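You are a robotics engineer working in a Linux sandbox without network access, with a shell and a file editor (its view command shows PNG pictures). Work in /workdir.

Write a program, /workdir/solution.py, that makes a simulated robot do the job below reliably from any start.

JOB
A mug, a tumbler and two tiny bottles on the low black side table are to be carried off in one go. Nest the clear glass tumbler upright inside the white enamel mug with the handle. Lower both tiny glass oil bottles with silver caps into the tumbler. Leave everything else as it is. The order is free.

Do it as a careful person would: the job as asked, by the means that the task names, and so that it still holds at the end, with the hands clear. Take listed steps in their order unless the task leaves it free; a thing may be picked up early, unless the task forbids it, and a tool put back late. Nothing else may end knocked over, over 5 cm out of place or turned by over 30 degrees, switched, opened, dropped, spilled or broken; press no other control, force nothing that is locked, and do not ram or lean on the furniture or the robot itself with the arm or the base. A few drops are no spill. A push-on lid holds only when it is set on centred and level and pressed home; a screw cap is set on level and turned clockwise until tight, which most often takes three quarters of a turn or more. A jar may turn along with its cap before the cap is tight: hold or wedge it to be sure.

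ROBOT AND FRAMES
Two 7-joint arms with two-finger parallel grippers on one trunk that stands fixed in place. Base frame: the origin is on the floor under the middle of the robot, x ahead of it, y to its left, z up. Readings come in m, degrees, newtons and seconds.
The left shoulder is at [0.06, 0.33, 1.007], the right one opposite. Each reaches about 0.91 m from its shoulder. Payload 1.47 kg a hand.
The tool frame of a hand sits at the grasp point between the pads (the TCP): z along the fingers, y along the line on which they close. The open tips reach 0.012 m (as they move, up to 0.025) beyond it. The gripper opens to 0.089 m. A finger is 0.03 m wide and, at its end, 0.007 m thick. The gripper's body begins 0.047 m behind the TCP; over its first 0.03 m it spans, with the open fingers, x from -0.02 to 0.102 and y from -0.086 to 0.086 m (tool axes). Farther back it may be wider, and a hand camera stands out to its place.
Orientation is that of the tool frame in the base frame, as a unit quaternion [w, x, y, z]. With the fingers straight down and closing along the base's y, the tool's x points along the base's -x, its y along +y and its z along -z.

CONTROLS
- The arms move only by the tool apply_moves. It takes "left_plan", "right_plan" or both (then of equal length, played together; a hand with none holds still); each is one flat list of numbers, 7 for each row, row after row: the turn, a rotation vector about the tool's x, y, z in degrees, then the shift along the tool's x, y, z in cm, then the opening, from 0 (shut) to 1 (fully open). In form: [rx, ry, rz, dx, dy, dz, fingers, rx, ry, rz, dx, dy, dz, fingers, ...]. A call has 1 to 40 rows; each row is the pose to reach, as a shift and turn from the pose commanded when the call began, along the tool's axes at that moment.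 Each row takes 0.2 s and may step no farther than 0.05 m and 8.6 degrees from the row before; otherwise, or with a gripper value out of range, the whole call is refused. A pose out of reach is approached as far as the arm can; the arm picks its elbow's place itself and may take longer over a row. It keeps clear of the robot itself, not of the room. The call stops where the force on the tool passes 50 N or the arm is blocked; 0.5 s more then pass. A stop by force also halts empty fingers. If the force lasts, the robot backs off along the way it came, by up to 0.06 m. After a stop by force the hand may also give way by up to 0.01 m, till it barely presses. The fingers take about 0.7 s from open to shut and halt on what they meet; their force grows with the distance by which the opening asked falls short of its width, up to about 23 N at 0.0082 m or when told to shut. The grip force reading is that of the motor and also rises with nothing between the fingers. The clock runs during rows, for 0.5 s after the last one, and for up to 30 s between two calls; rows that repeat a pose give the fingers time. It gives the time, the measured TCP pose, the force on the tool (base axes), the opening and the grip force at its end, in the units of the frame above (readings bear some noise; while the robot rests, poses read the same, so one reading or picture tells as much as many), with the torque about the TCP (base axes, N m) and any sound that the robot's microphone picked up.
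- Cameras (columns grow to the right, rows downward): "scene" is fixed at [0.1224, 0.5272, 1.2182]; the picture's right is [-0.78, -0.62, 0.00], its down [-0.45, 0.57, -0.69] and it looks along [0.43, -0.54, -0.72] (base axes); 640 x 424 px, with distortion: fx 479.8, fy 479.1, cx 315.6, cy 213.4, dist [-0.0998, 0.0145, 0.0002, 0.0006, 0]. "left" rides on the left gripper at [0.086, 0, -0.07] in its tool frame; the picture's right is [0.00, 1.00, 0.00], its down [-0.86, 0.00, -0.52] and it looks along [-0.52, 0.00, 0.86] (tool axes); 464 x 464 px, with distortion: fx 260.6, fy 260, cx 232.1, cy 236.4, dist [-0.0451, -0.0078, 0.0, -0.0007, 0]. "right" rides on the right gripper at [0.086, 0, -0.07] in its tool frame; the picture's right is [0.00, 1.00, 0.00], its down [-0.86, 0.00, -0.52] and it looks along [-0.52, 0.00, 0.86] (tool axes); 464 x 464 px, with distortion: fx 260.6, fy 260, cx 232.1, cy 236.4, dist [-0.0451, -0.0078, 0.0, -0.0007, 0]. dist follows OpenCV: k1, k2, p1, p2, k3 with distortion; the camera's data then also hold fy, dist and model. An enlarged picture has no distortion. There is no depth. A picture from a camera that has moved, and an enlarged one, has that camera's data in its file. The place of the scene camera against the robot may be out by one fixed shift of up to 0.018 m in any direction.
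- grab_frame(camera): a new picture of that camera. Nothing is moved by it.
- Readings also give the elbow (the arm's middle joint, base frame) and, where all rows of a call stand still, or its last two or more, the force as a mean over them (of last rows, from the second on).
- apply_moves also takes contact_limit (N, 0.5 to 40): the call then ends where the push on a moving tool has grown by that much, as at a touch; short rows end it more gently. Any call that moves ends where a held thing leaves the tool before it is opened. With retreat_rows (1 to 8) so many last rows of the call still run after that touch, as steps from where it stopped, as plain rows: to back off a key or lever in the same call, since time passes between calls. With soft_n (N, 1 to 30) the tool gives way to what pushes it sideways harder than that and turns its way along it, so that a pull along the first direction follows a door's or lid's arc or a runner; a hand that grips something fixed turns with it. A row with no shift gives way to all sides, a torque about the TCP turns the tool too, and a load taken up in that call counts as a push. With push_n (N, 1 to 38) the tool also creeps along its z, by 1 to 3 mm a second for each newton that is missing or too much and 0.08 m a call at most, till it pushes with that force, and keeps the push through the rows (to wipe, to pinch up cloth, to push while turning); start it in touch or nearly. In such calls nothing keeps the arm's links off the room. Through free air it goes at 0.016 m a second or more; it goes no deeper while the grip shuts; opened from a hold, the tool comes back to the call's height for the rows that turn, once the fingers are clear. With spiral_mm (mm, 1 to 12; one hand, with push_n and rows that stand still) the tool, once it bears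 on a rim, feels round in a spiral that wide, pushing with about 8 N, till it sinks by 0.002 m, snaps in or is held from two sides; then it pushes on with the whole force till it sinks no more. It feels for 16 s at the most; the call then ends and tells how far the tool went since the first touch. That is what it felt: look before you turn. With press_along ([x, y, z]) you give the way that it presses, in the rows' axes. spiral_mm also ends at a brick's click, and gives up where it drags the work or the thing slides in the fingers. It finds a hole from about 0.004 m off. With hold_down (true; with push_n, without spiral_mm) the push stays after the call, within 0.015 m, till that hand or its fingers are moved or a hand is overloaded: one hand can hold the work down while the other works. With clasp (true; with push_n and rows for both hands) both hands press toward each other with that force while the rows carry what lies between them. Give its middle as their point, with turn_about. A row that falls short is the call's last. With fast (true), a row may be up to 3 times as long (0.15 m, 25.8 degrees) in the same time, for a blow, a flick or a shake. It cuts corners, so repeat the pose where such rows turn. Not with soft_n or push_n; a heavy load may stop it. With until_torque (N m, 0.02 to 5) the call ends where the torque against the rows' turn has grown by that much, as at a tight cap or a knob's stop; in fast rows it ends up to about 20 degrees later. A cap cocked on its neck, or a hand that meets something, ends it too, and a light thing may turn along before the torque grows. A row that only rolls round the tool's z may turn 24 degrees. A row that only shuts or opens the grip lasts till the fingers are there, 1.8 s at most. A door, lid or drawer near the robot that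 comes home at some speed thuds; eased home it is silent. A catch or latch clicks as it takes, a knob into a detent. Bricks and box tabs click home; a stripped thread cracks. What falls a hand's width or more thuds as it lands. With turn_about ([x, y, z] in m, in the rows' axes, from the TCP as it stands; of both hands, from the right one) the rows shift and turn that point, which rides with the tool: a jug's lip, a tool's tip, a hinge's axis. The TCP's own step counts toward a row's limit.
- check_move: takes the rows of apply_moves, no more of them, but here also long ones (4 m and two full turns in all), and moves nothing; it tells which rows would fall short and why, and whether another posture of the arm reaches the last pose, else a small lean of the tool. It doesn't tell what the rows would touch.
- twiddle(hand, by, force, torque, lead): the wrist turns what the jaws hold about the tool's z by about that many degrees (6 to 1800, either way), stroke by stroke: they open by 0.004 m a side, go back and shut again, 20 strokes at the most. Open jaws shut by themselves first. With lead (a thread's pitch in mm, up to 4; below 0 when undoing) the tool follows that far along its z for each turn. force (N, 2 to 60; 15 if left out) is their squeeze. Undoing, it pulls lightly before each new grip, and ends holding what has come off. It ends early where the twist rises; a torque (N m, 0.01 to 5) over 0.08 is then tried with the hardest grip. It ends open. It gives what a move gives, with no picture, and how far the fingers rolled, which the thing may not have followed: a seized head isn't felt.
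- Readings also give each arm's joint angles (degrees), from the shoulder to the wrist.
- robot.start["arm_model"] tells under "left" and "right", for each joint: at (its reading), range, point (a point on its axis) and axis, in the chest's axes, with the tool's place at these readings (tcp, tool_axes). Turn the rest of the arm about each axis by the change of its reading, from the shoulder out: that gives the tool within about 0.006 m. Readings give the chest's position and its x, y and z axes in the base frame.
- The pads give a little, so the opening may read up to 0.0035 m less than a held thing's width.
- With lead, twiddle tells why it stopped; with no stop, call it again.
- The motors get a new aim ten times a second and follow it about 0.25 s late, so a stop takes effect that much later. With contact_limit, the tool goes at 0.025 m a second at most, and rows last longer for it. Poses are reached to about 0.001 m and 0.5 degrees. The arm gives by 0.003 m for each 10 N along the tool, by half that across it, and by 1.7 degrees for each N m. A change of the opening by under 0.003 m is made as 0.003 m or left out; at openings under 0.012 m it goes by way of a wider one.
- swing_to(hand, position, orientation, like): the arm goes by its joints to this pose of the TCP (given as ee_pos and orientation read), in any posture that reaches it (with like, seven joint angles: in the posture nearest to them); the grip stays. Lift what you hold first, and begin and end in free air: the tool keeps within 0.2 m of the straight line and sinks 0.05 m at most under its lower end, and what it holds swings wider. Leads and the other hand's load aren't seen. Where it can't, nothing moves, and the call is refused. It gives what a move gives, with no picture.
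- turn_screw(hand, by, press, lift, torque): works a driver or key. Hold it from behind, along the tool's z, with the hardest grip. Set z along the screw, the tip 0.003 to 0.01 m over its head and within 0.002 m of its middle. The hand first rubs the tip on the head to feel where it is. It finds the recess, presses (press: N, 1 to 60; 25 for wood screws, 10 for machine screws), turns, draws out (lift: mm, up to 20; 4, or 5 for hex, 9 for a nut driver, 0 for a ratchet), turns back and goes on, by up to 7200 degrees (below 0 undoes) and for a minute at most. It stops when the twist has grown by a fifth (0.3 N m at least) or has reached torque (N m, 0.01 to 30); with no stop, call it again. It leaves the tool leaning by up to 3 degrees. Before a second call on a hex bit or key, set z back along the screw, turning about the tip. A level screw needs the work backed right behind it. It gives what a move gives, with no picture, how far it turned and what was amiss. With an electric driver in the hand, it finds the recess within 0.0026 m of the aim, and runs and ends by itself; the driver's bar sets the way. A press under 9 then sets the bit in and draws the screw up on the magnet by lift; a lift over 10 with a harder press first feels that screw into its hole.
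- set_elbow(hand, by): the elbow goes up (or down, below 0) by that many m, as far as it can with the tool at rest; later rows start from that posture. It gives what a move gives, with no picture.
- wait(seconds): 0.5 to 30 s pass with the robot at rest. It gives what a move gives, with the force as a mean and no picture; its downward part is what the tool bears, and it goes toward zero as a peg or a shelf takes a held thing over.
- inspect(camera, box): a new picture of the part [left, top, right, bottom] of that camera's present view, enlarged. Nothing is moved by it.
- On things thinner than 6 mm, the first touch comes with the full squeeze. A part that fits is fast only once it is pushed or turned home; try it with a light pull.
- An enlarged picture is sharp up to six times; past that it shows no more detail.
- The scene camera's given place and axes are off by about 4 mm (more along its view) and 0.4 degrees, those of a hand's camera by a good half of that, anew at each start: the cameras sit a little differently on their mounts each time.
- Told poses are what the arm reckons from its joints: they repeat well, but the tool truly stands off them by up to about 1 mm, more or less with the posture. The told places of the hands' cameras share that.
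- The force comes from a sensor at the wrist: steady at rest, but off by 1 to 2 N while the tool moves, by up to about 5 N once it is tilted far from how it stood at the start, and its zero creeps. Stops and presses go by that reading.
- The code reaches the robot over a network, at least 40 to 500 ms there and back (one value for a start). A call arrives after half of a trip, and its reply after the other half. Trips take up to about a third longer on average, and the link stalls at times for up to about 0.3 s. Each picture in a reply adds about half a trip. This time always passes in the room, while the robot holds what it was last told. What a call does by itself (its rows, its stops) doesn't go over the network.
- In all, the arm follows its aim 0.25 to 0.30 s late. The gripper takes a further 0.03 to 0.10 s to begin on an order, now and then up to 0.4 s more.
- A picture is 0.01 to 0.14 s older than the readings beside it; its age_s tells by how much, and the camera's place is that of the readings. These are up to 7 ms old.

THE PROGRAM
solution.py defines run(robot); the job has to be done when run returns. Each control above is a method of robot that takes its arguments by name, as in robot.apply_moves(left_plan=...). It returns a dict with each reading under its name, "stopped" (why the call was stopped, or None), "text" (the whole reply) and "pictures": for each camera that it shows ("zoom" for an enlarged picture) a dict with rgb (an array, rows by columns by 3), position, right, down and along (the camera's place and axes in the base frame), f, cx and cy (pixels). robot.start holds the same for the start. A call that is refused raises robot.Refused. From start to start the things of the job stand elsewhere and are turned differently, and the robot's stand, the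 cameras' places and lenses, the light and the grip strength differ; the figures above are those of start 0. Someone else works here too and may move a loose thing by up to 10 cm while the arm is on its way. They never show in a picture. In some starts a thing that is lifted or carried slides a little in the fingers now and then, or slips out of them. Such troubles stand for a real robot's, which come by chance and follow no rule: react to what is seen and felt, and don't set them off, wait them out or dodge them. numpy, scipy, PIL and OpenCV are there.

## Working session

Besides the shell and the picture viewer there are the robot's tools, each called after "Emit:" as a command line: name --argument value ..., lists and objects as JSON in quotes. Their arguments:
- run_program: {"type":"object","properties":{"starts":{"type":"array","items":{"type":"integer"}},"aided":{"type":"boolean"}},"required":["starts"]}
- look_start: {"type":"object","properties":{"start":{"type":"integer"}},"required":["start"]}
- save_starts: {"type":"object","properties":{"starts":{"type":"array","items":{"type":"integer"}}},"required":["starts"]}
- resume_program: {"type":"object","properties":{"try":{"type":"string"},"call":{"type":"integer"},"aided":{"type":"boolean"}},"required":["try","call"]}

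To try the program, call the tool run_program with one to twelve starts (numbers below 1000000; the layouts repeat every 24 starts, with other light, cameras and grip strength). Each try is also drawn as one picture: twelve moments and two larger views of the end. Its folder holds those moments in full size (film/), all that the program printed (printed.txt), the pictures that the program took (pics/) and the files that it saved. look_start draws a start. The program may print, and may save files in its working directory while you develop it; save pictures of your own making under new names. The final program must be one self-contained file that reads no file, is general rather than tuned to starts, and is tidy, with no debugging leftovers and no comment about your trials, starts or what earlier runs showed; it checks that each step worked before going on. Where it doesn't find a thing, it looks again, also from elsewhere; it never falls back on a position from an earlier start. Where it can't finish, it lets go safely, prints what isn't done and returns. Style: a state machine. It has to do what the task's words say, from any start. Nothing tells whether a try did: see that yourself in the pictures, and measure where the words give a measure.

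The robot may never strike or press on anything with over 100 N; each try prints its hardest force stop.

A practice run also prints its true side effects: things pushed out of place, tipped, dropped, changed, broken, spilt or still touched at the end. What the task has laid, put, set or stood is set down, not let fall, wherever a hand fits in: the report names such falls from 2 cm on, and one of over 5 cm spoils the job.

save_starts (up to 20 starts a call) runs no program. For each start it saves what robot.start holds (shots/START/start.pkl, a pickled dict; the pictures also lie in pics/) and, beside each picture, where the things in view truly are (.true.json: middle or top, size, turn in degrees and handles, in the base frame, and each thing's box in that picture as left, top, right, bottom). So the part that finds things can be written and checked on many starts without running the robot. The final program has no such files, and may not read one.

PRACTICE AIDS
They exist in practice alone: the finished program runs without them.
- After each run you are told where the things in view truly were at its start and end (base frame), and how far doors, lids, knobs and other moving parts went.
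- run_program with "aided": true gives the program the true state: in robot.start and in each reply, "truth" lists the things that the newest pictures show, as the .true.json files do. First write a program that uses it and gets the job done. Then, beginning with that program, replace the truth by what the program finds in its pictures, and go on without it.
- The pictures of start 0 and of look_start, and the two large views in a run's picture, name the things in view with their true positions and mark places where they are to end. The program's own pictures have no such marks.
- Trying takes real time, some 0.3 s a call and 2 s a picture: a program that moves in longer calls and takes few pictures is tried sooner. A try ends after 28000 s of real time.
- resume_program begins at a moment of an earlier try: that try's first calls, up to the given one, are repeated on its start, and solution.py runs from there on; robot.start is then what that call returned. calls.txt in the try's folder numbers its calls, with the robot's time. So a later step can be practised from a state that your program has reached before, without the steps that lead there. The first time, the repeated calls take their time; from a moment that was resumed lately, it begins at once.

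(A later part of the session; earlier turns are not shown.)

Emit:
run_program --starts '[312,313,315,317,318,320,321,322,330,327,328,334]'

```text
start 312: the program ran to its end; ended at 336 s after 232 calls; force stops 0; side effects: none; picture: runs/037_start312/film.png
truly, at the start (base frame, m): tumbler middle [0.535, 0.117, 0.496], turned 36.0 degrees; enamel mug middle [0.456, 0.294, 0.49], turned 135.0 degrees; small oil bottle middle [0.682, -0.117, 0.461], turned -135.0 degrees; small oil bottle middle [0.665, -0.078, 0.47], turned -135.0 degrees; mixer channel one fader middle [0.711, -0.24, 0.786], slid to 0.045 (shut 0.0, open 0.06); mixer channel one mute key middle [0.74, -0.212, 0.793], slid to -0.0 (shut 0.0, open 0.002); mixer channel one pan knob middle [0.759, -0.193, 0.81], turned to -0.0 degrees (shut -135.0, open 135.0); mixer channel one bass knob middle [0.782, -0.17, 0.82], turned to -0.0 degrees (shut -135.0, open 135.0); mixer channel one mid knob middle [0.805, -0.146, 0.83], turned to -0.0 degrees (shut -135.0, open 135.0); wire head massager middle [0.726, -0.04, 0.585], turned -135.0 degrees; mixer channel one treble knob middle [0.829, -0.123, 0.841], turned to -0.0 degrees (shut -135.0, open 135.0); floor lamp middle [0.276, 0.474, 0.904], turned -45.0 degrees; hand cream tube middle [0.543, -0.018, 0.553], turned -75.0 degrees; mixer channel one cue knob middle [0.852, -0.1, 0.851], turned to -135.0 degrees (shut -135.0, open 135.0); mixer channel one gain knob middle [0.875, -0.077, 0.861], turned to -0.0 degrees (shut -135.0, open 135.0); oil bottle cap middle [0.665, -0.078, 0.495], turned -135.0 degrees
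truly, at the end (base frame, m): tumbler middle [0.468, 0.283, 0.518], turned 36.0 degrees; enamel mug middle [0.456, 0.293, 0.49], turned 139.0 degrees; small oil bottle middle [0.481, 0.276, 0.495], turned -33.0 degrees; small oil bottle middle [0.45, 0.291, 0.503], turned -14.0 degrees; floor lamp middle [0.276, 0.474, 0.904], turned -45.0 degrees; oil bottle cap middle [0.45, 0.291, 0.529], turned -14.0 degrees
truly, parts that move: mixer channel one fader slides from 0 (shut) to 60 (open) mm: 45 at the start, 45 to 45 on the way, 45 at the end; mixer channel one mute key slides from 0 (shut) to 2 (open) mm: -0 at the start, -0 to -0 on the way, -0 at the end; mixer channel one pan knob turns from -135 (shut) to 135 (open) degrees: -0 at the start, -0 to -0 on the way, -0 at the end; mixer channel one bass knob turns from -135 (shut) to 135 (open) degrees: -0 at the start, -0 to -0 on the way, -0 at the end; mixer channel one mid knob turns from -135 (shut) to 135 (open) degrees: -0 at the start, -0 to -0 on the way, -0 at the end; mixer channel one treble knob turns from -135 (shut) to 135 (open) degrees: -0 at the start, -0 to -0 on the way, -0 at the end; mixer channel one cue knob turns from -135 (shut) to 135 (open) degrees: -135 at the start, -135 to -135 on the way, -135 at the end; mixer channel one gain knob turns from -135 (shut) to 135 (open) degrees: -0 at the start, -0 to -0 on the way, -0 at the end
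The tumbler is nested in the mug and both bottles are in the tumbler.

start 313: the program ran to its end; ended at 377 s after 233 calls; force stops 0; side effects: none; picture: runs/037_start313/film.png
truly, at the start (base frame, m): tumbler middle [0.397, 0.197, 0.496], turned 56.0 degrees; enamel mug middle [0.421, 0.47, 0.49], turned 135.0 degrees; small oil bottle middle [0.647, 0.06, 0.461], turned -135.0 degrees; small oil bottle middle [0.629, 0.099, 0.47], turned -135.0 degrees; mixer channel one fader middle [0.676, -0.064, 0.786], slid to 0.045 (shut 0.0, open 0.06); mixer channel two fader middle [0.695, -0.083, 0.786], slid to 0.045 (shut 0.0, open 0.06); mixer channel one mute key middle [0.705, -0.035, 0.793], slid to -0.0 (shut 0.0, open 0.002); mixer channel three fader middle [0.684, -0.133, 0.773], slid to -0.0 (shut 0.0, open 0.06); mixer channel one pan knob middle [0.723, -0.016, 0.81], turned to -0.0 degrees (shut -135.0, open 135.0); mixer channel two mute key middle [0.724, -0.054, 0.793], slid to -0.0 (shut 0.0, open 0.002); mixer channel four fader middle [0.704, -0.152, 0.773], slid to -0.0 (shut 0.0, open 0.06); mixer channel two pan knob middle [0.743, -0.036, 0.81], turned to -0.0 degrees (shut -135.0, open 135.0); mixer channel three mute key middle [0.744, -0.074, 0.793], slid to -0.0 (shut 0.0, open 0.002); mixer channel one bass knob middle [0.747, 0.007, 0.82], turned to -0.0 degrees (shut -135.0, open 135.0); mixer channel three pan knob middle [0.762, -0.055, 0.81], turned to -0.0 degrees (shut -135.0, open 135.0); mixer channel five fader middle [0.723, -0.172, 0.773], slid to -0.0 (shut 0.0, open 0.06)
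truly, at the end (base frame, m): tumbler middle [0.431, 0.461, 0.518], turned 56.0 degrees; enamel mug middle [0.42, 0.472, 0.49], turned 133.0 degrees; small oil bottle middle [0.431, 0.444, 0.495], turned -134.0 degrees; small oil bottle middle [0.43, 0.48, 0.504], turned -118.0 degrees; floor lamp middle [0.24, 0.651, 0.904], turned -45.0 degrees
truly, parts that move: mixer channel one fader slides from 0 (shut) to 60 (open) mm: 45 at the start, 45 to 45 on the way, 45 at the end; mixer channel two fader slides from 0 (shut) to 60 (open) mm: 45 at the start, 45 to 45 on the way, 45 at the end; mixer channel one mute key slides from 0 (shut) to 2 (open) mm: -0 at the start, -0 to -0 on the way, -0 at the end; mixer channel three fader slides from 0 (shut) to 60 (open) mm: -0 at the start, -0 to -0 on the way, -0 at the end; mixer channel one pan knob turns from -135 (shut) to 135 (open) degrees: -0 at the start, -0 to -0 on the way, -0 at the end; mixer channel two mute key slides from 0 (shut) to 2 (open) mm: -0 at the start, -0 to -0 on the way, -0 at the end; mixer channel four fader slides from 0 (shut) to 60 (open) mm: -0 at the start, -0 to -0 on the way, -0 at the end; mixer channel two pan knob turns from -135 (shut) to 135 (open) degrees: -0 at the start, -0 to -0 on the way, -0 at the end
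The tumbler is nested in the mug and both bottles are in the tumbler.

start 315: the program ran to its end; ended at 474 s after 261 calls; force stops 0; side effects: none; picture: runs/037_start315/film.png
truly, at the start (base frame, m): tumbler middle [0.42, 0.013, 0.496], turned -56.0 degrees; enamel mug middle [0.527, 0.223, 0.49], turned 135.0 degrees; small oil bottle middle [0.753, -0.187, 0.461], turned -135.0 degrees; small oil bottle middle [0.735, -0.148, 0.47], turned -135.0 degrees; floor lamp middle [0.346, 0.403, 0.904], turned -45.0 degrees; hand cream tube middle [0.613, -0.089, 0.553], turned -75.0 degrees; wire head massager middle [0.797, -0.111, 0.585], turned -135.0 degrees; memory stick middle [0.475, 0.093, 0.454], turned -25.0 degrees; cable marker middle [0.46, 0.071, 0.452], turned -115.0 degrees; hand cream cap middle [0.613, -0.089, 0.462], turned -75.0 degrees; oil bottle cap middle [0.735, -0.148, 0.495], turned -135.0 degrees; oil bottle cap middle [0.753, -0.187, 0.475], turned -135.0 degrees; phone handset middle [0.764, 0.108, 0.586], turned -47.0 degrees; desk phone star key middle [0.782, 0.025, 0.506], slid to -0.0 (shut 0.0, open 0.002); handset cord middle [0.653, 0.125, 0.462]; desk phone seven key middle [0.792, 0.034, 0.522], slid to -0.0 (shut 0.0, open 0.002)
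truly, at the end (base frame, m): tumbler middle [0.539, 0.213, 0.518], turned -42.0 degrees; enamel mug middle [0.528, 0.223, 0.49], turned 138.0 degrees; small oil bottle middle [0.546, 0.229, 0.495], turned -53.0 degrees; small oil bottle middle [0.531, 0.198, 0.504], turned -89.0 degrees; floor lamp middle [0.346, 0.403, 0.904], turned -45.0 degrees
truly, parts that move: desk phone star key slides from 0 (shut) to 2 (open) mm: -0 at the start, -0 to -0 on the way, -0 at the end; desk phone seven key slides from 0 (shut) to 2 (open) mm: -0 at the start, -0 to -0 on the way, -0 at the end; desk phone zero key slides from 0 (shut) to 2 (open) mm: -0 at the start, -0 to -0 on the way, -0 at the end; desk phone four key slides from 0 (shut) to 2 (open) mm: -0 at the start, -0 to -0 on the way, -0 at the end; mixer channel one fader slides from 0 (shut) to 60 (open) mm: 45 at the start, 45 to 45 on the way, 45 at the end; mixer channel two fader slides from 0 (shut) to 60 (open) mm: 45 at the start, 45 to 45 on the way, 45 at the end; mixer channel one mute key slides from 0 (shut) to 2 (open) mm: -0 at the start, -0 to -0 on the way, -0 at the end; mixer channel one pan knob turns from -135 (shut) to 135 (open) degrees: -0 at the start, -0 to -0 on the way, -0 at the end
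The tumbler is nested in the mug and both bottles are in the tumbler.

start 317: the program ran to its end; ended at 426 s after 267 calls; force stops 0; side effects: none; picture: runs/037_start317/film.png
truly, at the start (base frame, m): tumbler middle [0.486, 0.156, 0.496], turned -80.0 degrees; enamel mug middle [0.421, 0.329, 0.49], turned 135.0 degrees; small oil bottle middle [0.647, -0.081, 0.461], turned -135.0 degrees; small oil bottle middle [0.629, -0.042, 0.47], turned -135.0 degrees; mixer channel one fader middle [0.676, -0.205, 0.786], slid to 0.045 (shut 0.0, open 0.06); mixer channel one mute key middle [0.705, -0.176, 0.793], slid to -0.0 (shut 0.0, open 0.002); mixer channel two fader middle [0.695, -0.224, 0.786], slid to 0.045 (shut 0.0, open 0.06); mixer channel one pan knob middle [0.723, -0.158, 0.81], turned to -0.0 degrees (shut -135.0, open 135.0); mixer channel two mute key middle [0.724, -0.196, 0.793], slid to -0.0 (shut 0.0, open 0.002); mixer channel one bass knob middle [0.747, -0.134, 0.82], turned to -0.0 degrees (shut -135.0, open 135.0); mixer channel two pan knob middle [0.743, -0.177, 0.81], turned to -0.0 degrees (shut -135.0, open 135.0); wire head massager middle [0.691, -0.005, 0.585], turned -135.0 degrees; mixer channel one mid knob middle [0.77, -0.111, 0.83], turned to -0.0 degrees (shut -135.0, open 135.0); hand cream tube middle [0.507, 0.017, 0.553], turned -75.0 degrees; mixer channel one treble knob middle [0.793, -0.088, 0.841], turned to -0.0 degrees (shut -135.0, open 135.0); oil bottle cap middle [0.629, -0.042, 0.495], turned -135.0 degrees
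truly, at the end (base frame, m): tumbler middle [0.432, 0.319, 0.518], turned -42.0 degrees; enamel mug middle [0.42, 0.329, 0.49], turned 138.0 degrees; small oil bottle middle [0.443, 0.331, 0.495], turned -22.0 degrees; small oil bottle middle [0.418, 0.306, 0.504], turned -87.0 degrees; floor lamp middle [0.24, 0.509, 0.904], turned -45.0 degrees; oil bottle cap middle [0.418, 0.306, 0.529], turned -87.0 degrees; wall calendar middle [0.698, 0.41, 1.22], its own corners [[0.501, 0.609, 0.777], [0.897, 0.213, 0.777], [0.896, 0.212, 1.662], [0.5, 0.608, 1.662]], 3% lying open; oil bottle cap middle [0.443, 0.331, 0.509], turned -22.0 degrees
truly, parts that move: mixer channel one fader slides from 0 (shut) to 60 (open) mm: 45 at the start, 45 to 45 on the way, 45 at the end; mixer channel one mute key slides from 0 (shut) to 2 (open) mm: -0 at the start, -0 to -0 on the way, -0 at the end; mixer channel two fader slides from 0 (shut) to 60 (open) mm: 45 at the start, 45 to 45 on the way, 45 at the end; mixer channel one pan knob turns from -135 (shut) to 135 (open) degrees: -0 at the start, -0 to -0 on the way, -0 at the end; mixer channel two mute key slides from 0 (shut) to 2 (open) mm: -0 at the start, -0 to -0 on the way, -0 at the end; mixer channel one bass knob turns from -135 (shut) to 135 (open) degrees: -0 at the start, -0 to -0 on the way, -0 at the end; mixer channel two pan knob turns from -135 (shut) to 135 (open) degrees: -0 at the start, -0 to -0 on the way, -0 at the end; mixer channel one mid knob turns from -135 (shut) to 135 (open) degrees: -0 at the start, -0 to -0 on the way, -0 at the end
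grip: the tumbler slipped out of the fingers
The tumbler is nested in the mug and both bottles are in the tumbler.

start 318: the program ran to its end; ended at 373 s after 224 calls; force stops 0; side effects: none; picture: runs/037_start318/film.png
truly, at the start (base frame, m): tumbler middle [0.323, 0.255, 0.496], turned 117.0 degrees; enamel mug middle [0.385, 0.506, 0.49], turned 135.0 degrees; small oil bottle middle [0.612, 0.095, 0.461], turned -135.0 degrees; small oil bottle middle [0.594, 0.134, 0.47], turned -135.0 degrees; mixer channel one fader middle [0.641, -0.028, 0.786], slid to 0.045 (shut 0.0, open 0.06); mixer channel one mute key middle [0.669, 0.0, 0.793], slid to -0.0 (shut 0.0, open 0.002); mixer channel two fader middle [0.66, -0.048, 0.786], slid to 0.045 (shut 0.0, open 0.06); mixer channel one pan knob middle [0.688, 0.019, 0.81], turned to -0.0 degrees (shut -135.0, open 135.0); mixer channel two mute key middle [0.689, -0.019, 0.793], slid to -0.0 (shut 0.0, open 0.002); mixer channel three fader middle [0.649, -0.098, 0.773], slid to -0.0 (shut 0.0, open 0.06); mixer channel one bass knob middle [0.711, 0.042, 0.82], turned to -0.0 degrees (shut -135.0, open 135.0); mixer channel two pan knob middle [0.707, 0.0, 0.81], turned to -0.0 degrees (shut -135.0, open 135.0); floor lamp middle [0.205, 0.686, 0.904], turned -45.0 degrees; mixer channel three mute key middle [0.708, -0.038, 0.793], slid to -0.0 (shut 0.0, open 0.002); mixer channel two bass knob middle [0.731, 0.023, 0.82], turned to -0.0 degrees (shut -135.0, open 135.0); mixer channel four fader middle [0.668, -0.117, 0.773], slid to -0.0 (shut 0.0, open 0.06)
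truly, at the end (base frame, m): tumbler middle [0.395, 0.496, 0.518], turned 161.0 degrees; enamel mug middle [0.384, 0.506, 0.49], turned 136.0 degrees; small oil bottle middle [0.399, 0.48, 0.495], turned -116.0 degrees; small oil bottle middle [0.39, 0.513, 0.504], turned -109.0 degrees; floor lamp middle [0.205, 0.686, 0.904], turned -45.0 degrees; phone handset middle [0.623, 0.39, 0.586], turned -47.0 degrees; hand cream tube middle [0.472, 0.194, 0.553], turned -75.0 degrees
truly, parts that move: mixer channel one fader slides from 0 (shut) to 60 (open) mm: 45 at the start, 45 to 45 on the way, 45 at the end; mixer channel one mute key slides from 0 (shut) to 2 (open) mm: -0 at the start, -0 to -0 on the way, -0 at the end; mixer channel two fader slides from 0 (shut) to 60 (open) mm: 45 at the start, 45 to 45 on the way, 45 at the end; mixer channel one pan knob turns from -135 (shut) to 135 (open) degrees: -0 at the start, -0 to -0 on the way, -0 at the end; mixer channel two mute key slides from 0 (shut) to 2 (open) mm: -0 at the start, -0 to -0 on the way, -0 at the end; mixer channel three fader slides from 0 (shut) to 60 (open) mm: -0 at the start, -0 to -0 on the way, -0 at the end; mixer channel one bass knob turns from -135 (shut) to 135 (open) degrees: -0 at the start, -0 to -0 on the way, -0 at the end; mixer channel two pan knob turns from -135 (shut) to 135 (open) degrees: -0 at the start, -0 to -0 on the way, -0 at the end
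The tumbler is nested in the mug and both bottles are in the tumbler.

start 320: the program ran to its end; ended at 368 s after 247 calls; force stops 0; side effects: none; picture: runs/037_start320/film.png
truly, at the start (base frame, m): tumbler middle [0.53, 0.212, 0.496], turned -31.0 degrees; enamel mug middle [0.491, 0.4, 0.49], turned 135.0 degrees; small oil bottle middle [0.718, -0.01, 0.461], turned -135.0 degrees; small oil bottle middle [0.7, 0.028, 0.47], turned -135.0 degrees; floor lamp middle [0.311, 0.58, 0.904], turned -45.0 degrees; mixer channel one fader middle [0.747, -0.134, 0.786], slid to 0.045 (shut 0.0, open 0.06); mixer channel one mute key middle [0.775, -0.106, 0.793], slid to -0.0 (shut 0.0, open 0.002); mixer channel two fader middle [0.766, -0.154, 0.786], slid to 0.045 (shut 0.0, open 0.06); mixer channel one pan knob middle [0.794, -0.087, 0.81], turned to -0.0 degrees (shut -135.0, open 135.0); mixer channel two mute key middle [0.795, -0.125, 0.793], slid to -0.0 (shut 0.0, open 0.002); hand cream tube middle [0.578, 0.088, 0.553], turned -75.0 degrees; mixer channel two pan knob middle [0.813, -0.106, 0.81], turned to -0.0 degrees (shut -135.0, open 135.0); mixer channel one bass knob middle [0.817, -0.064, 0.82], turned to -0.0 degrees (shut -135.0, open 135.0); wire head massager middle [0.762, 0.066, 0.585], turned -135.0 degrees; mixer channel two bass knob middle [0.837, -0.083, 0.82], turned to -0.0 degrees (shut -135.0, open 135.0); mixer channel one mid knob middle [0.841, -0.04, 0.83], turned to -0.0 degrees (shut -135.0, open 135.0)
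truly, at the end (base frame, m): tumbler middle [0.502, 0.389, 0.518], turned 10.0 degrees; enamel mug middle [0.491, 0.399, 0.49], turned 138.0 degrees; small oil bottle middle [0.517, 0.384, 0.495], turned 178.0 degrees; small oil bottle middle [0.485, 0.394, 0.504], turned -46.0 degrees; floor lamp middle [0.311, 0.58, 0.904], turned -45.0 degrees; oil bottle cap middle [0.485, 0.394, 0.529], turned -46.0 degrees
truly, parts that move: mixer channel one fader slides from 0 (shut) to 60 (open) mm: 45 at the start, 45 to 45 on the way, 45 at the end; mixer channel one mute key slides from 0 (shut) to 2 (open) mm: -0 at the start, -0 to -0 on the way, -0 at the end; mixer channel two fader slides from 0 (shut) to 60 (open) mm: 45 at the start, 45 to 45 on the way, 45 at the end; mixer channel one pan knob turns from -135 (shut) to 135 (open) degrees: -0 at the start, -0 to -0 on the way, -0 at the end; mixer channel two mute key slides from 0 (shut) to 2 (open) mm: -0 at the start, -0 to -0 on the way, -0 at the end; mixer channel two pan knob turns from -135 (shut) to 135 (open) degrees: -0 at the start, -0 to -0 on the way, -0 at the end; mixer channel one bass knob turns from -135 (shut) to 135 (open) degrees: -0 at the start, -0 to -0 on the way, -0 at the end; mixer channel two bass knob turns from -135 (shut) to 135 (open) degrees: -0 at the start, -0 to -0 on the way, -0 at the end
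The tumbler is nested in the mug and both bottles are in the tumbler.

start 321: the program ran to its end; ended at 400 s after 291 calls; force stops 0; side effects: none; picture: runs/037_start321/film.png
truly, at the start (base frame, m): tumbler middle [0.622, -0.015, 0.496], turned 139.0 degrees; enamel mug middle [0.491, 0.4, 0.49], turned 135.0 degrees; small oil bottle middle [0.718, -0.01, 0.461], turned -135.0 degrees; small oil bottle middle [0.7, 0.028, 0.47], turned -135.0 degrees; mixer channel three fader middle [0.755, -0.204, 0.773], slid to -0.0 (shut 0.0, open 0.06); mixer channel four fader middle [0.775, -0.223, 0.773], slid to -0.0 (shut 0.0, open 0.06); mixer channel one fader middle [0.747, -0.134, 0.786], slid to 0.045 (shut 0.0, open 0.06); mixer channel two fader middle [0.766, -0.154, 0.786], slid to 0.045 (shut 0.0, open 0.06); mixer channel five fader middle [0.794, -0.242, 0.773], slid to -0.0 (shut 0.0, open 0.06); mixer channel six fader middle [0.814, -0.262, 0.773], slid to -0.0 (shut 0.0, open 0.06); mixer channel seven fader middle [0.833, -0.281, 0.773], slid to -0.0 (shut 0.0, open 0.06); mixer channel one pan knob middle [0.794, -0.087, 0.81], turned to -0.0 degrees (shut -135.0, open 135.0); mixer channel two pan knob middle [0.813, -0.106, 0.81], turned to -0.0 degrees (shut -135.0, open 135.0); mixer channel one bass knob middle [0.817, -0.064, 0.82], turned to -0.0 degrees (shut -135.0, open 135.0); mixer channel eight fader middle [0.873, -0.281, 0.782], slid to 0.03 (shut 0.0, open 0.06); mixer channel nine fader middle [0.872, -0.32, 0.773], slid to -0.0 (shut 0.0, open 0.06)
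truly, at the end (base frame, m): tumbler middle [0.503, 0.388, 0.518], turned 161.0 degrees; enamel mug middle [0.492, 0.399, 0.49], turned 135.0 degrees; small oil bottle middle [0.518, 0.397, 0.495], turned -81.0 degrees; small oil bottle middle [0.49, 0.377, 0.504], turned -105.0 degrees; floor lamp middle [0.311, 0.58, 0.904], turned -45.0 degrees; oil bottle cap middle [0.49, 0.377, 0.529], turned -105.0 degrees
truly, parts that move: mixer channel three fader slides from 0 (shut) to 60 (open) mm: -0 at the start, -0 to -0 on the way, -0 at the end; mixer channel four fader slides from 0 (shut) to 60 (open) mm: -0 at the start, -0 to -0 on the way, -0 at the end; mixer channel one fader slides from 0 (shut) to 60 (open) mm: 45 at the start, 45 to 45 on the way, 45 at the end; mixer channel two fader slides from 0 (shut) to 60 (open) mm: 45 at the start, 45 to 45 on the way, 45 at the end; mixer channel five fader slides from 0 (shut) to 60 (open) mm: -0 at the start, -0 to -0 on the way, -0 at the end; mixer channel six fader slides from 0 (shut) to 60 (open) mm: -0 at the start, -0 to -0 on the way, -0 at the end; mixer channel seven fader slides from 0 (shut) to 60 (open) mm: -0 at the start, -0 to -0 on the way, -0 at the end; mixer channel one pan knob turns from -135 (shut) to 135 (open) degrees: -0 at the start, -0 to -0 on the way, -0 at the end
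The tumbler is nested in the mug and both bottles are in the tumbler.

start 322: the program ran to its end; ended at 357 s after 244 calls; force stops 0; side effects: none; picture: runs/037_start322/film.png
truly, at the start (base frame, m): tumbler middle [0.266, 0.17, 0.496], turned 121.0 degrees; enamel mug middle [0.35, 0.4, 0.49], turned 135.0 degrees; small oil bottle middle [0.576, -0.01, 0.461], turned -135.0 degrees; small oil bottle middle [0.559, 0.028, 0.47], turned -135.0 degrees; mixer channel one pan knob middle [0.653, -0.087, 0.81], turned to -0.0 degrees (shut -135.0, open 135.0); mixer channel two pan knob middle [0.672, -0.106, 0.81], turned to -0.0 degrees (shut -135.0, open 135.0); wire head massager middle [0.62, 0.066, 0.585], turned -135.0 degrees; mixer channel three pan knob middle [0.691, -0.126, 0.81], turned to -0.0 degrees (shut -135.0, open 135.0); mixer channel three fader middle [0.614, -0.204, 0.773], slid to -0.0 (shut 0.0, open 0.06); bag of cashews middle [0.528, 0.42, 0.503]; phone handset middle [0.587, 0.284, 0.586], turned -47.0 degrees; hand cream tube middle [0.437, 0.088, 0.553], turned -75.0 degrees; drive case lid middle [0.533, 0.42, 0.485], turned to -0.0 degrees (shut 0.0, open 110.0); oil bottle cap middle [0.559, 0.028, 0.495], turned -135.0 degrees; drive case middle [0.534, 0.421, 0.464], turned -42.0 degrees; floor lamp middle [0.17, 0.58, 0.904], turned -45.0 degrees
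truly, at the end (base frame, m): tumbler middle [0.361, 0.39, 0.518], turned 31.0 degrees; enamel mug middle [0.35, 0.401, 0.49], turned 134.0 degrees; small oil bottle middle [0.361, 0.373, 0.495], turned -48.0 degrees; small oil bottle middle [0.361, 0.406, 0.504], turned -90.0 degrees; floor lamp middle [0.17, 0.58, 0.904], turned -45.0 degrees; wall calendar middle [0.628, 0.481, 1.22], its own corners [[0.431, 0.68, 0.777], [0.827, 0.284, 0.777], [0.826, 0.283, 1.662], [0.43, 0.679, 1.662]], 3% lying open; phone handset middle [0.587, 0.284, 0.586], turned -47.0 degrees; oil bottle cap middle [0.36, 0.406, 0.529], turned -90.0 degrees; mixer channel three fader middle [0.614, -0.204, 0.773], slid to -0.0 (shut 0.0, open 0.06); mixer channel four fader middle [0.633, -0.223, 0.773], slid to -0.0 (shut 0.0, open 0.06); mixer channel five fader middle [0.653, -0.242, 0.773], slid to -0.0 (shut 0.0, open 0.06); oil bottle cap middle [0.361, 0.373, 0.509], turned -48.0 degrees; mixer channel six fader middle [0.672, -0.262, 0.773], slid to -0.0 (shut 0.0, open 0.06)
truly, parts that move: mixer channel one pan knob turns from -135 (shut) to 135 (open) degrees: -0 at the start, -0 to -0 on the way, -0 at the end; mixer channel two pan knob turns from -135 (shut) to 135 (open) degrees: -0 at the start, -0 to -0 on the way, -0 at the end; mixer channel three pan knob turns from -135 (shut) to 135 (open) degrees: -0 at the start, -0 to -0 on the way, -0 at the end; mixer channel three fader slides from 0 (shut) to 60 (open) mm: -0 at the start, -0 to -0 on the way, -0 at the end; drive case lid turns from 0 (shut) to 110 (open) degrees: -0 at the start, -0 to -0 on the way, -0 at the end; desk phone three key slides from 0 (shut) to 2 (open) mm: -0 at the start, -0 to -0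 on the way, -0 at the end; desk phone six key slides from 0 (shut) to 2 (open) mm: -0 at the start, -0 to -0 on the way, -0 at the end; mixer channel one bass knob turns from -135 (shut) to 135 (open) degrees: -0 at the start, -0 to -0 on the way, -0 at the end
The tumbler is nested in the mug and both bottles are in the tumbler.

start 330: the program ran to its end; ended at 611 s after 303 calls; force stops 0; side effects: none; picture: runs/037_start330/film.png
truly, at the start (base frame, m): tumbler middle [0.323, 0.11, 0.496], turned 44.0 degrees; enamel mug middle [0.385, 0.364, 0.49], turned 135.0 degrees; small oil bottle middle [0.612, -0.046, 0.461], turned -135.0 degrees; small oil bottle middle [0.594, -0.007, 0.47], turned -135.0 degrees; mixer channel one fader middle [0.641, -0.17, 0.786], slid to 0.045 (shut 0.0, open 0.06); mixer channel one mute key middle [0.669, -0.141, 0.793], slid to -0.0 (shut 0.0, open 0.002); mixer channel one pan knob middle [0.688, -0.122, 0.81], turned to -0.0 degrees (shut -135.0, open 135.0); mixer channel two fader middle [0.66, -0.189, 0.786], slid to 0.045 (shut 0.0, open 0.06); mixer channel two mute key middle [0.689, -0.16, 0.793], slid to -0.0 (shut 0.0, open 0.002); mixer channel one bass knob middle [0.711, -0.099, 0.82], turned to -0.0 degrees (shut -135.0, open 135.0); mixer channel two pan knob middle [0.707, -0.142, 0.81], turned to -0.0 degrees (shut -135.0, open 135.0); mixer channel three fader middle [0.649, -0.239, 0.773], slid to -0.0 (shut 0.0, open 0.06); mixer channel three mute key middle [0.708, -0.18, 0.793], slid to -0.0 (shut 0.0, open 0.002); mixer channel two bass knob middle [0.731, -0.118, 0.82], turned to -0.0 degrees (shut -135.0, open 135.0); mixer channel one mid knob middle [0.735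, -0.076, 0.83], turned to -0.0 degrees (shut -135.0, open 135.0); mixer channel three pan knob middle [0.727, -0.161, 0.81], turned to -0.0 degrees (shut -135.0, open 135.0)
truly, at the end (base frame, m): tumbler middle [0.401, 0.055, 0.496], turned 51.0 degrees; enamel mug middle [0.385, 0.364, 0.49], turned 135.0 degrees; small oil bottle middle [0.612, -0.046, 0.461], turned -135.0 degrees; small oil bottle middle [0.594, -0.007, 0.47], turned -135.0 degrees; floor lamp middle [0.205, 0.545, 0.904], turned -45.0 degrees; wall calendar middle [0.663, 0.446, 1.22], its own corners [[0.466, 0.645, 0.777], [0.862, 0.249, 0.777], [0.861, 0.248, 1.662], [0.465, 0.643, 1.662]], 3% lying open; mixer channel three fader middle [0.649, -0.239, 0.773], slid to -0.0 (shut 0.0, open 0.06); mixer channel four fader middle [0.669, -0.258, 0.773], slid to -0.0 (shut 0.0, open 0.06); phone handset middle [0.622, 0.249, 0.586], turned -47.0 degrees
truly, parts that move: mixer channel one fader slides from 0 (shut) to 60 (open) mm: 45 at the start, 45 to 45 on the way, 45 at the end; mixer channel one mute key slides from 0 (shut) to 2 (open) mm: -0 at the start, -0 to -0 on the way, -0 at the end; mixer channel one pan knob turns from -135 (shut) to 135 (open) degrees: -0 at the start, -0 to -0 on the way, -0 at the end; mixer channel two fader slides from 0 (shut) to 60 (open) mm: 45 at the start, 45 to 45 on the way, 45 at the end; mixer channel two mute key slides from 0 (shut) to 2 (open) mm: -0 at the start, -0 to -0 on the way, -0 at the end; mixer channel one bass knob turns from -135 (shut) to 135 (open) degrees: -0 at the start, -0 to -0 on the way, -0 at the end; mixer channel two pan knob turns from -135 (shut) to 135 (open) degrees: -0 at the start, -0 to -0 on the way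, -0 at the end; mixer channel three fader slides from 0 (shut) to 60 (open) mm: -0 at the start, -0 to -0 on the way, -0 at the end
approach: the tumbler is not where it was
choose: no hand can take the tumbler to where it belongs
choose: no hand can take the tumbler to where it belongs
choose: no hand can take the tumbler to where it belongs
choose: no hand can take the tumbler to where it belongs
choose: no hand can take the tumbler to where it belongs
choose: no hand can take the tumbler to where it belongs
choose: no hand can take the tumbler to where it belongs
choose: no hand can take the tumbler to where it belongs
choose: no hand can take the tumbler to where it belongs
choose: no hand can take the tumbler to where it belongs
choose: no hand can take the tumbler to where it belongs
choose: no hand can take the tumbler to where it belongs
choose: no hand can take the tumbler to where it belongs
Not done: nesting the tumbler in the mug; lowering the tall bottle into the tumbler; lowering the short bottle into the tumbler

start 327: the program ran to its end; ended at 399 s after 251 calls; force stops 0; side effects: none; picture: runs/037_start327/film.png
truly, at the start (base frame, m): tumbler middle [0.262, 0.181, 0.496], turned -139.0 degrees; enamel mug middle [0.35, 0.4, 0.49], turned 135.0 degrees; small oil bottle middle [0.576, -0.011, 0.461], turned -135.0 degrees; small oil bottle middle [0.559, 0.028, 0.47], turned -135.0 degrees; mixer channel one fader middle [0.605, -0.134, 0.786], slid to 0.045 (shut 0.0, open 0.06); mixer channel one mute key middle [0.634, -0.106, 0.793], slid to -0.0 (shut 0.0, open 0.002); mixer channel one pan knob middle [0.653, -0.087, 0.81], turned to -0.0 degrees (shut -135.0, open 135.0); mixer channel two fader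 middle [0.625, -0.154, 0.786], slid to 0.045 (shut 0.0, open 0.06); mixer channel one bass knob middle [0.676, -0.064, 0.82], turned to -0.0 degrees (shut -135.0, open 135.0); mixer channel two mute key middle [0.653, -0.125, 0.793], slid to -0.0 (shut 0.0, open 0.002); mixer channel two pan knob middle [0.672, -0.106, 0.81], turned to -0.0 degrees (shut -135.0, open 135.0); mixer channel one mid knob middle [0.699, -0.04, 0.83], turned to -0.0 degrees (shut -135.0, open 135.0); mixer channel two bass knob middle [0.695, -0.083, 0.82], turned to -0.0 degrees (shut -135.0, open 135.0); mixer channel three fader middle [0.614, -0.204, 0.773], slid to -0.0 (shut 0.0, open 0.06); mixer channel three mute key middle [0.673, -0.145, 0.793], slid to -0.0 (shut 0.0, open 0.002); mixer channel three pan knob middle [0.691, -0.126, 0.81], turned to -0.0 degrees (shut -135.0, open 135.0)
truly, at the end (base frame, m): tumbler middle [0.36, 0.388, 0.517], turned -19.0 degrees; enamel mug middle [0.35, 0.399, 0.49], turned 135.0 degrees; small oil bottle middle [0.36, 0.372, 0.495], turned -51.0 degrees; small oil bottle middle [0.359, 0.406, 0.503], turned -120.0 degrees; floor lamp middle [0.17, 0.58, 0.904], turned -45.0 degrees; wall calendar middle [0.628, 0.481, 1.22], its own corners [[0.431, 0.68, 0.777], [0.827, 0.284, 0.777], [0.826, 0.283, 1.662], [0.43, 0.679, 1.662]], 3% lying open; phone handset middle [0.587, 0.284, 0.586], turned -47.0 degrees; oil bottle cap middle [0.359, 0.406, 0.529], turned -120.0 degrees; mixer channel three fader middle [0.614, -0.204, 0.773], slid to -0.0 (shut 0.0, open 0.06); mixer channel four fader middle [0.633, -0.223, 0.773], slid to -0.0 (shut 0.0, open 0.06); mixer channel five fader middle [0.653, -0.243, 0.773], slid to -0.0 (shut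 0.0, open 0.06); oil bottle cap middle [0.36, 0.372, 0.509], turned -51.0 degrees
truly, parts that move: mixer channel one fader slides from 0 (shut) to 60 (open) mm: 45 at the start, 45 to 45 on the way, 45 at the end; mixer channel one mute key slides from 0 (shut) to 2 (open) mm: -0 at the start, -0 to -0 on the way, -0 at the end; mixer channel one pan knob turns from -135 (shut) to 135 (open) degrees: -0 at the start, -0 to -0 on the way, -0 at the end; mixer channel two fader slides from 0 (shut) to 60 (open) mm: 45 at the start, 45 to 45 on the way, 45 at the end; mixer channel one bass knob turns from -135 (shut) to 135 (open) degrees: -0 at the start, -0 to -0 on the way, -0 at the end; mixer channel two mute key slides from 0 (shut) to 2 (open) mm: -0 at the start, -0 to -0 on the way, -0 at the end; mixer channel two pan knob turns from -135 (shut) to 135 (open) degrees: -0 at the start, -0 to -0 on the way, -0 at the end; mixer channel one mid knob turns from -135 (shut) to 135 (open) degrees: -0 at the start, -0 to -0 on the way, -0 at the end
The tumbler is nested in the mug and both bottles are in the tumbler.

start 328: the program ran to its end; ended at 471 s after 344 calls; force stops 0; side effects: none; picture: runs/037_start328/film.png
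truly, at the start (base frame, m): tumbler middle [0.479, 0.069, 0.496], turned -158.0 degrees; enamel mug middle [0.456, 0.294, 0.49], turned 135.0 degrees; small oil bottle middle [0.682, -0.117, 0.461], turned -135.0 degrees; small oil bottle middle [0.665, -0.078, 0.47], turned -135.0 degrees; mixer channel one fader middle [0.711, -0.24, 0.786], slid to 0.045 (shut 0.0, open 0.06); mixer channel two fader middle [0.731, -0.26, 0.786], slid to 0.045 (shut 0.0, open 0.06); mixer channel three fader middle [0.72, -0.31, 0.773], slid to -0.0 (shut 0.0, open 0.06); mixer channel one mute key middle [0.74, -0.212, 0.793], slid to -0.0 (shut 0.0, open 0.002); mixer channel two mute key middle [0.76, -0.231, 0.793], slid to -0.0 (shut 0.0, open 0.002); mixer channel four fader middle [0.739, -0.329, 0.773], slid to -0.0 (shut 0.0, open 0.06); mixer channel one pan knob middle [0.759, -0.193, 0.81], turned to -0.0 degrees (shut -135.0, open 135.0); mixer channel three mute key middle [0.779, -0.25, 0.793], slid to -0.0 (shut 0.0, open 0.002); mixer channel two pan knob middle [0.778, -0.212, 0.81], turned to -0.0 degrees (shut -135.0, open 135.0); mixer channel five fader middle [0.759, -0.349, 0.773], slid to -0.0 (shut 0.0, open 0.06); mixer channel three pan knob middle [0.798, -0.232, 0.81], turned to -0.0 degrees (shut -135.0, open 135.0); mixer channel four mute key middle [0.798, -0.27, 0.793], slid to -0.0 (shut 0.0, open 0.002)
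truly, at the end (base frame, m): tumbler middle [0.466, 0.284, 0.518], turned -145.0 degrees; enamel mug middle [0.455, 0.294, 0.49], turned 138.0 degrees; small oil bottle middle [0.475, 0.299, 0.495], turned -82.0 degrees; small oil bottle middle [0.459, 0.269, 0.504], turned -105.0 degrees; floor lamp middle [0.276, 0.474, 0.904], turned -45.0 degrees; oil bottle cap middle [0.459, 0.268, 0.529], turned -105.0 degrees
truly, parts that move: mixer channel one fader slides from 0 (shut) to 60 (open) mm: 45 at the start, 45 to 45 on the way, 45 at the end; mixer channel two fader slides from 0 (shut) to 60 (open) mm: 45 at the start, 45 to 45 on the way, 45 at the end; mixer channel three fader slides from 0 (shut) to 60 (open) mm: -0 at the start, -0 to -0 on the way, -0 at the end; mixer channel one mute key slides from 0 (shut) to 2 (open) mm: -0 at the start, -0 to -0 on the way, -0 at the end; mixer channel two mute key slides from 0 (shut) to 2 (open) mm: -0 at the start, -0 to -0 on the way, -0 at the end; mixer channel four fader slides from 0 (shut) to 60 (open) mm: -0 at the start, -0 to -0 on the way, -0 at the end; mixer channel one pan knob turns from -135 (shut) to 135 (open) degrees: -0 at the start, -0 to -0 on the way, -0 at the end; mixer channel three mute key slides from 0 (shut) to 2 (open) mm: -0 at the start, -0 to -0 on the way, -0 at the end
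The tumbler is nested in the mug and both bottles are in the tumbler.

start 334: the program ran to its end; ended at 453 s after 334 calls; force stops 0; side effects: none; picture: runs/037_start334/film.png
truly, at the start (base frame, m): tumbler middle [0.481, 0.083, 0.496], turned 15.0 degrees; enamel mug middle [0.456, 0.293, 0.49], turned 135.0 degrees; small oil bottle middle [0.682, -0.117, 0.461], turned -135.0 degrees; small oil bottle middle [0.665, -0.078, 0.47], turned -135.0 degrees; mixer channel one fader middle [0.711, -0.241, 0.786], slid to 0.045 (shut 0.0, open 0.06); mixer channel one mute key middle [0.74, -0.212, 0.793], slid to -0.0 (shut 0.0, open 0.002); mixer channel two fader middle [0.731, -0.26, 0.786], slid to 0.045 (shut 0.0, open 0.06); mixer channel one pan knob middle [0.759, -0.193, 0.81], turned to -0.0 degrees (shut -135.0, open 135.0); mixer channel two mute key middle [0.759, -0.231, 0.793], slid to -0.0 (shut 0.0, open 0.002); mixer channel three fader middle [0.72, -0.31, 0.773], slid to -0.0 (shut 0.0, open 0.06); mixer channel two pan knob middle [0.778, -0.213, 0.81], turned to -0.0 degrees (shut -135.0, open 135.0); mixer channel one bass knob middle [0.782, -0.17, 0.82], turned to -0.0 degrees (shut -135.0, open 135.0); mixer channel three mute key middle [0.779, -0.251, 0.793], slid to -0.0 (shut 0.0, open 0.002); wire head massager middle [0.726, -0.04, 0.585], turned -135.0 degrees; mixer channel four fader middle [0.739, -0.329, 0.773], slid to -0.0 (shut 0.0, open 0.06); mixer channel two bass knob middle [0.801, -0.189, 0.82], turned to -0.0 degrees (shut -135.0, open 135.0)
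truly, at the end (base frame, m): tumbler middle [0.467, 0.283, 0.518], turned 7.0 degrees; enamel mug middle [0.456, 0.294, 0.49], turned 136.0 degrees; small oil bottle middle [0.481, 0.293, 0.495], turned -38.0 degrees; small oil bottle middle [0.454, 0.272, 0.504], turned -136.0 degrees; floor lamp middle [0.276, 0.474, 0.904], turned -45.0 degrees; oil bottle cap middle [0.454, 0.272, 0.529], turned -136.0 degrees
truly, parts that move: mixer channel one fader slides from 0 (shut) to 60 (open) mm: 45 at the start, 45 to 45 on the way, 45 at the end; mixer channel one mute key slides from 0 (shut) to 2 (open) mm: -0 at the start, -0 to -0 on the way, -0 at the end; mixer channel two fader slides from 0 (shut) to 60 (open) mm: 45 at the start, 45 to 45 on the way, 45 at the end; mixer channel one pan knob turns from -135 (shut) to 135 (open) degrees: -0 at the start, -0 to -0 on the way, -0 at the end; mixer channel two mute key slides from 0 (shut) to 2 (open) mm: -0 at the start, -0 to -0 on the way, -0 at the end; mixer channel three fader slides from 0 (shut) to 60 (open) mm: -0 at the start, -0 to -0 on the way, -0 at the end; mixer channel two pan knob turns from -135 (shut) to 135 (open) degrees: -0 at the start, -0 to -0 on the way, -0 at the end; mixer channel one bass knob turns from -135 (shut) to 135 (open) degrees: -0 at the start, -0 to -0 on the way, -0 at the end
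approach: the tumbler is not where it was
The tumbler is nested in the mug and both bottles are in the tumbler.
```

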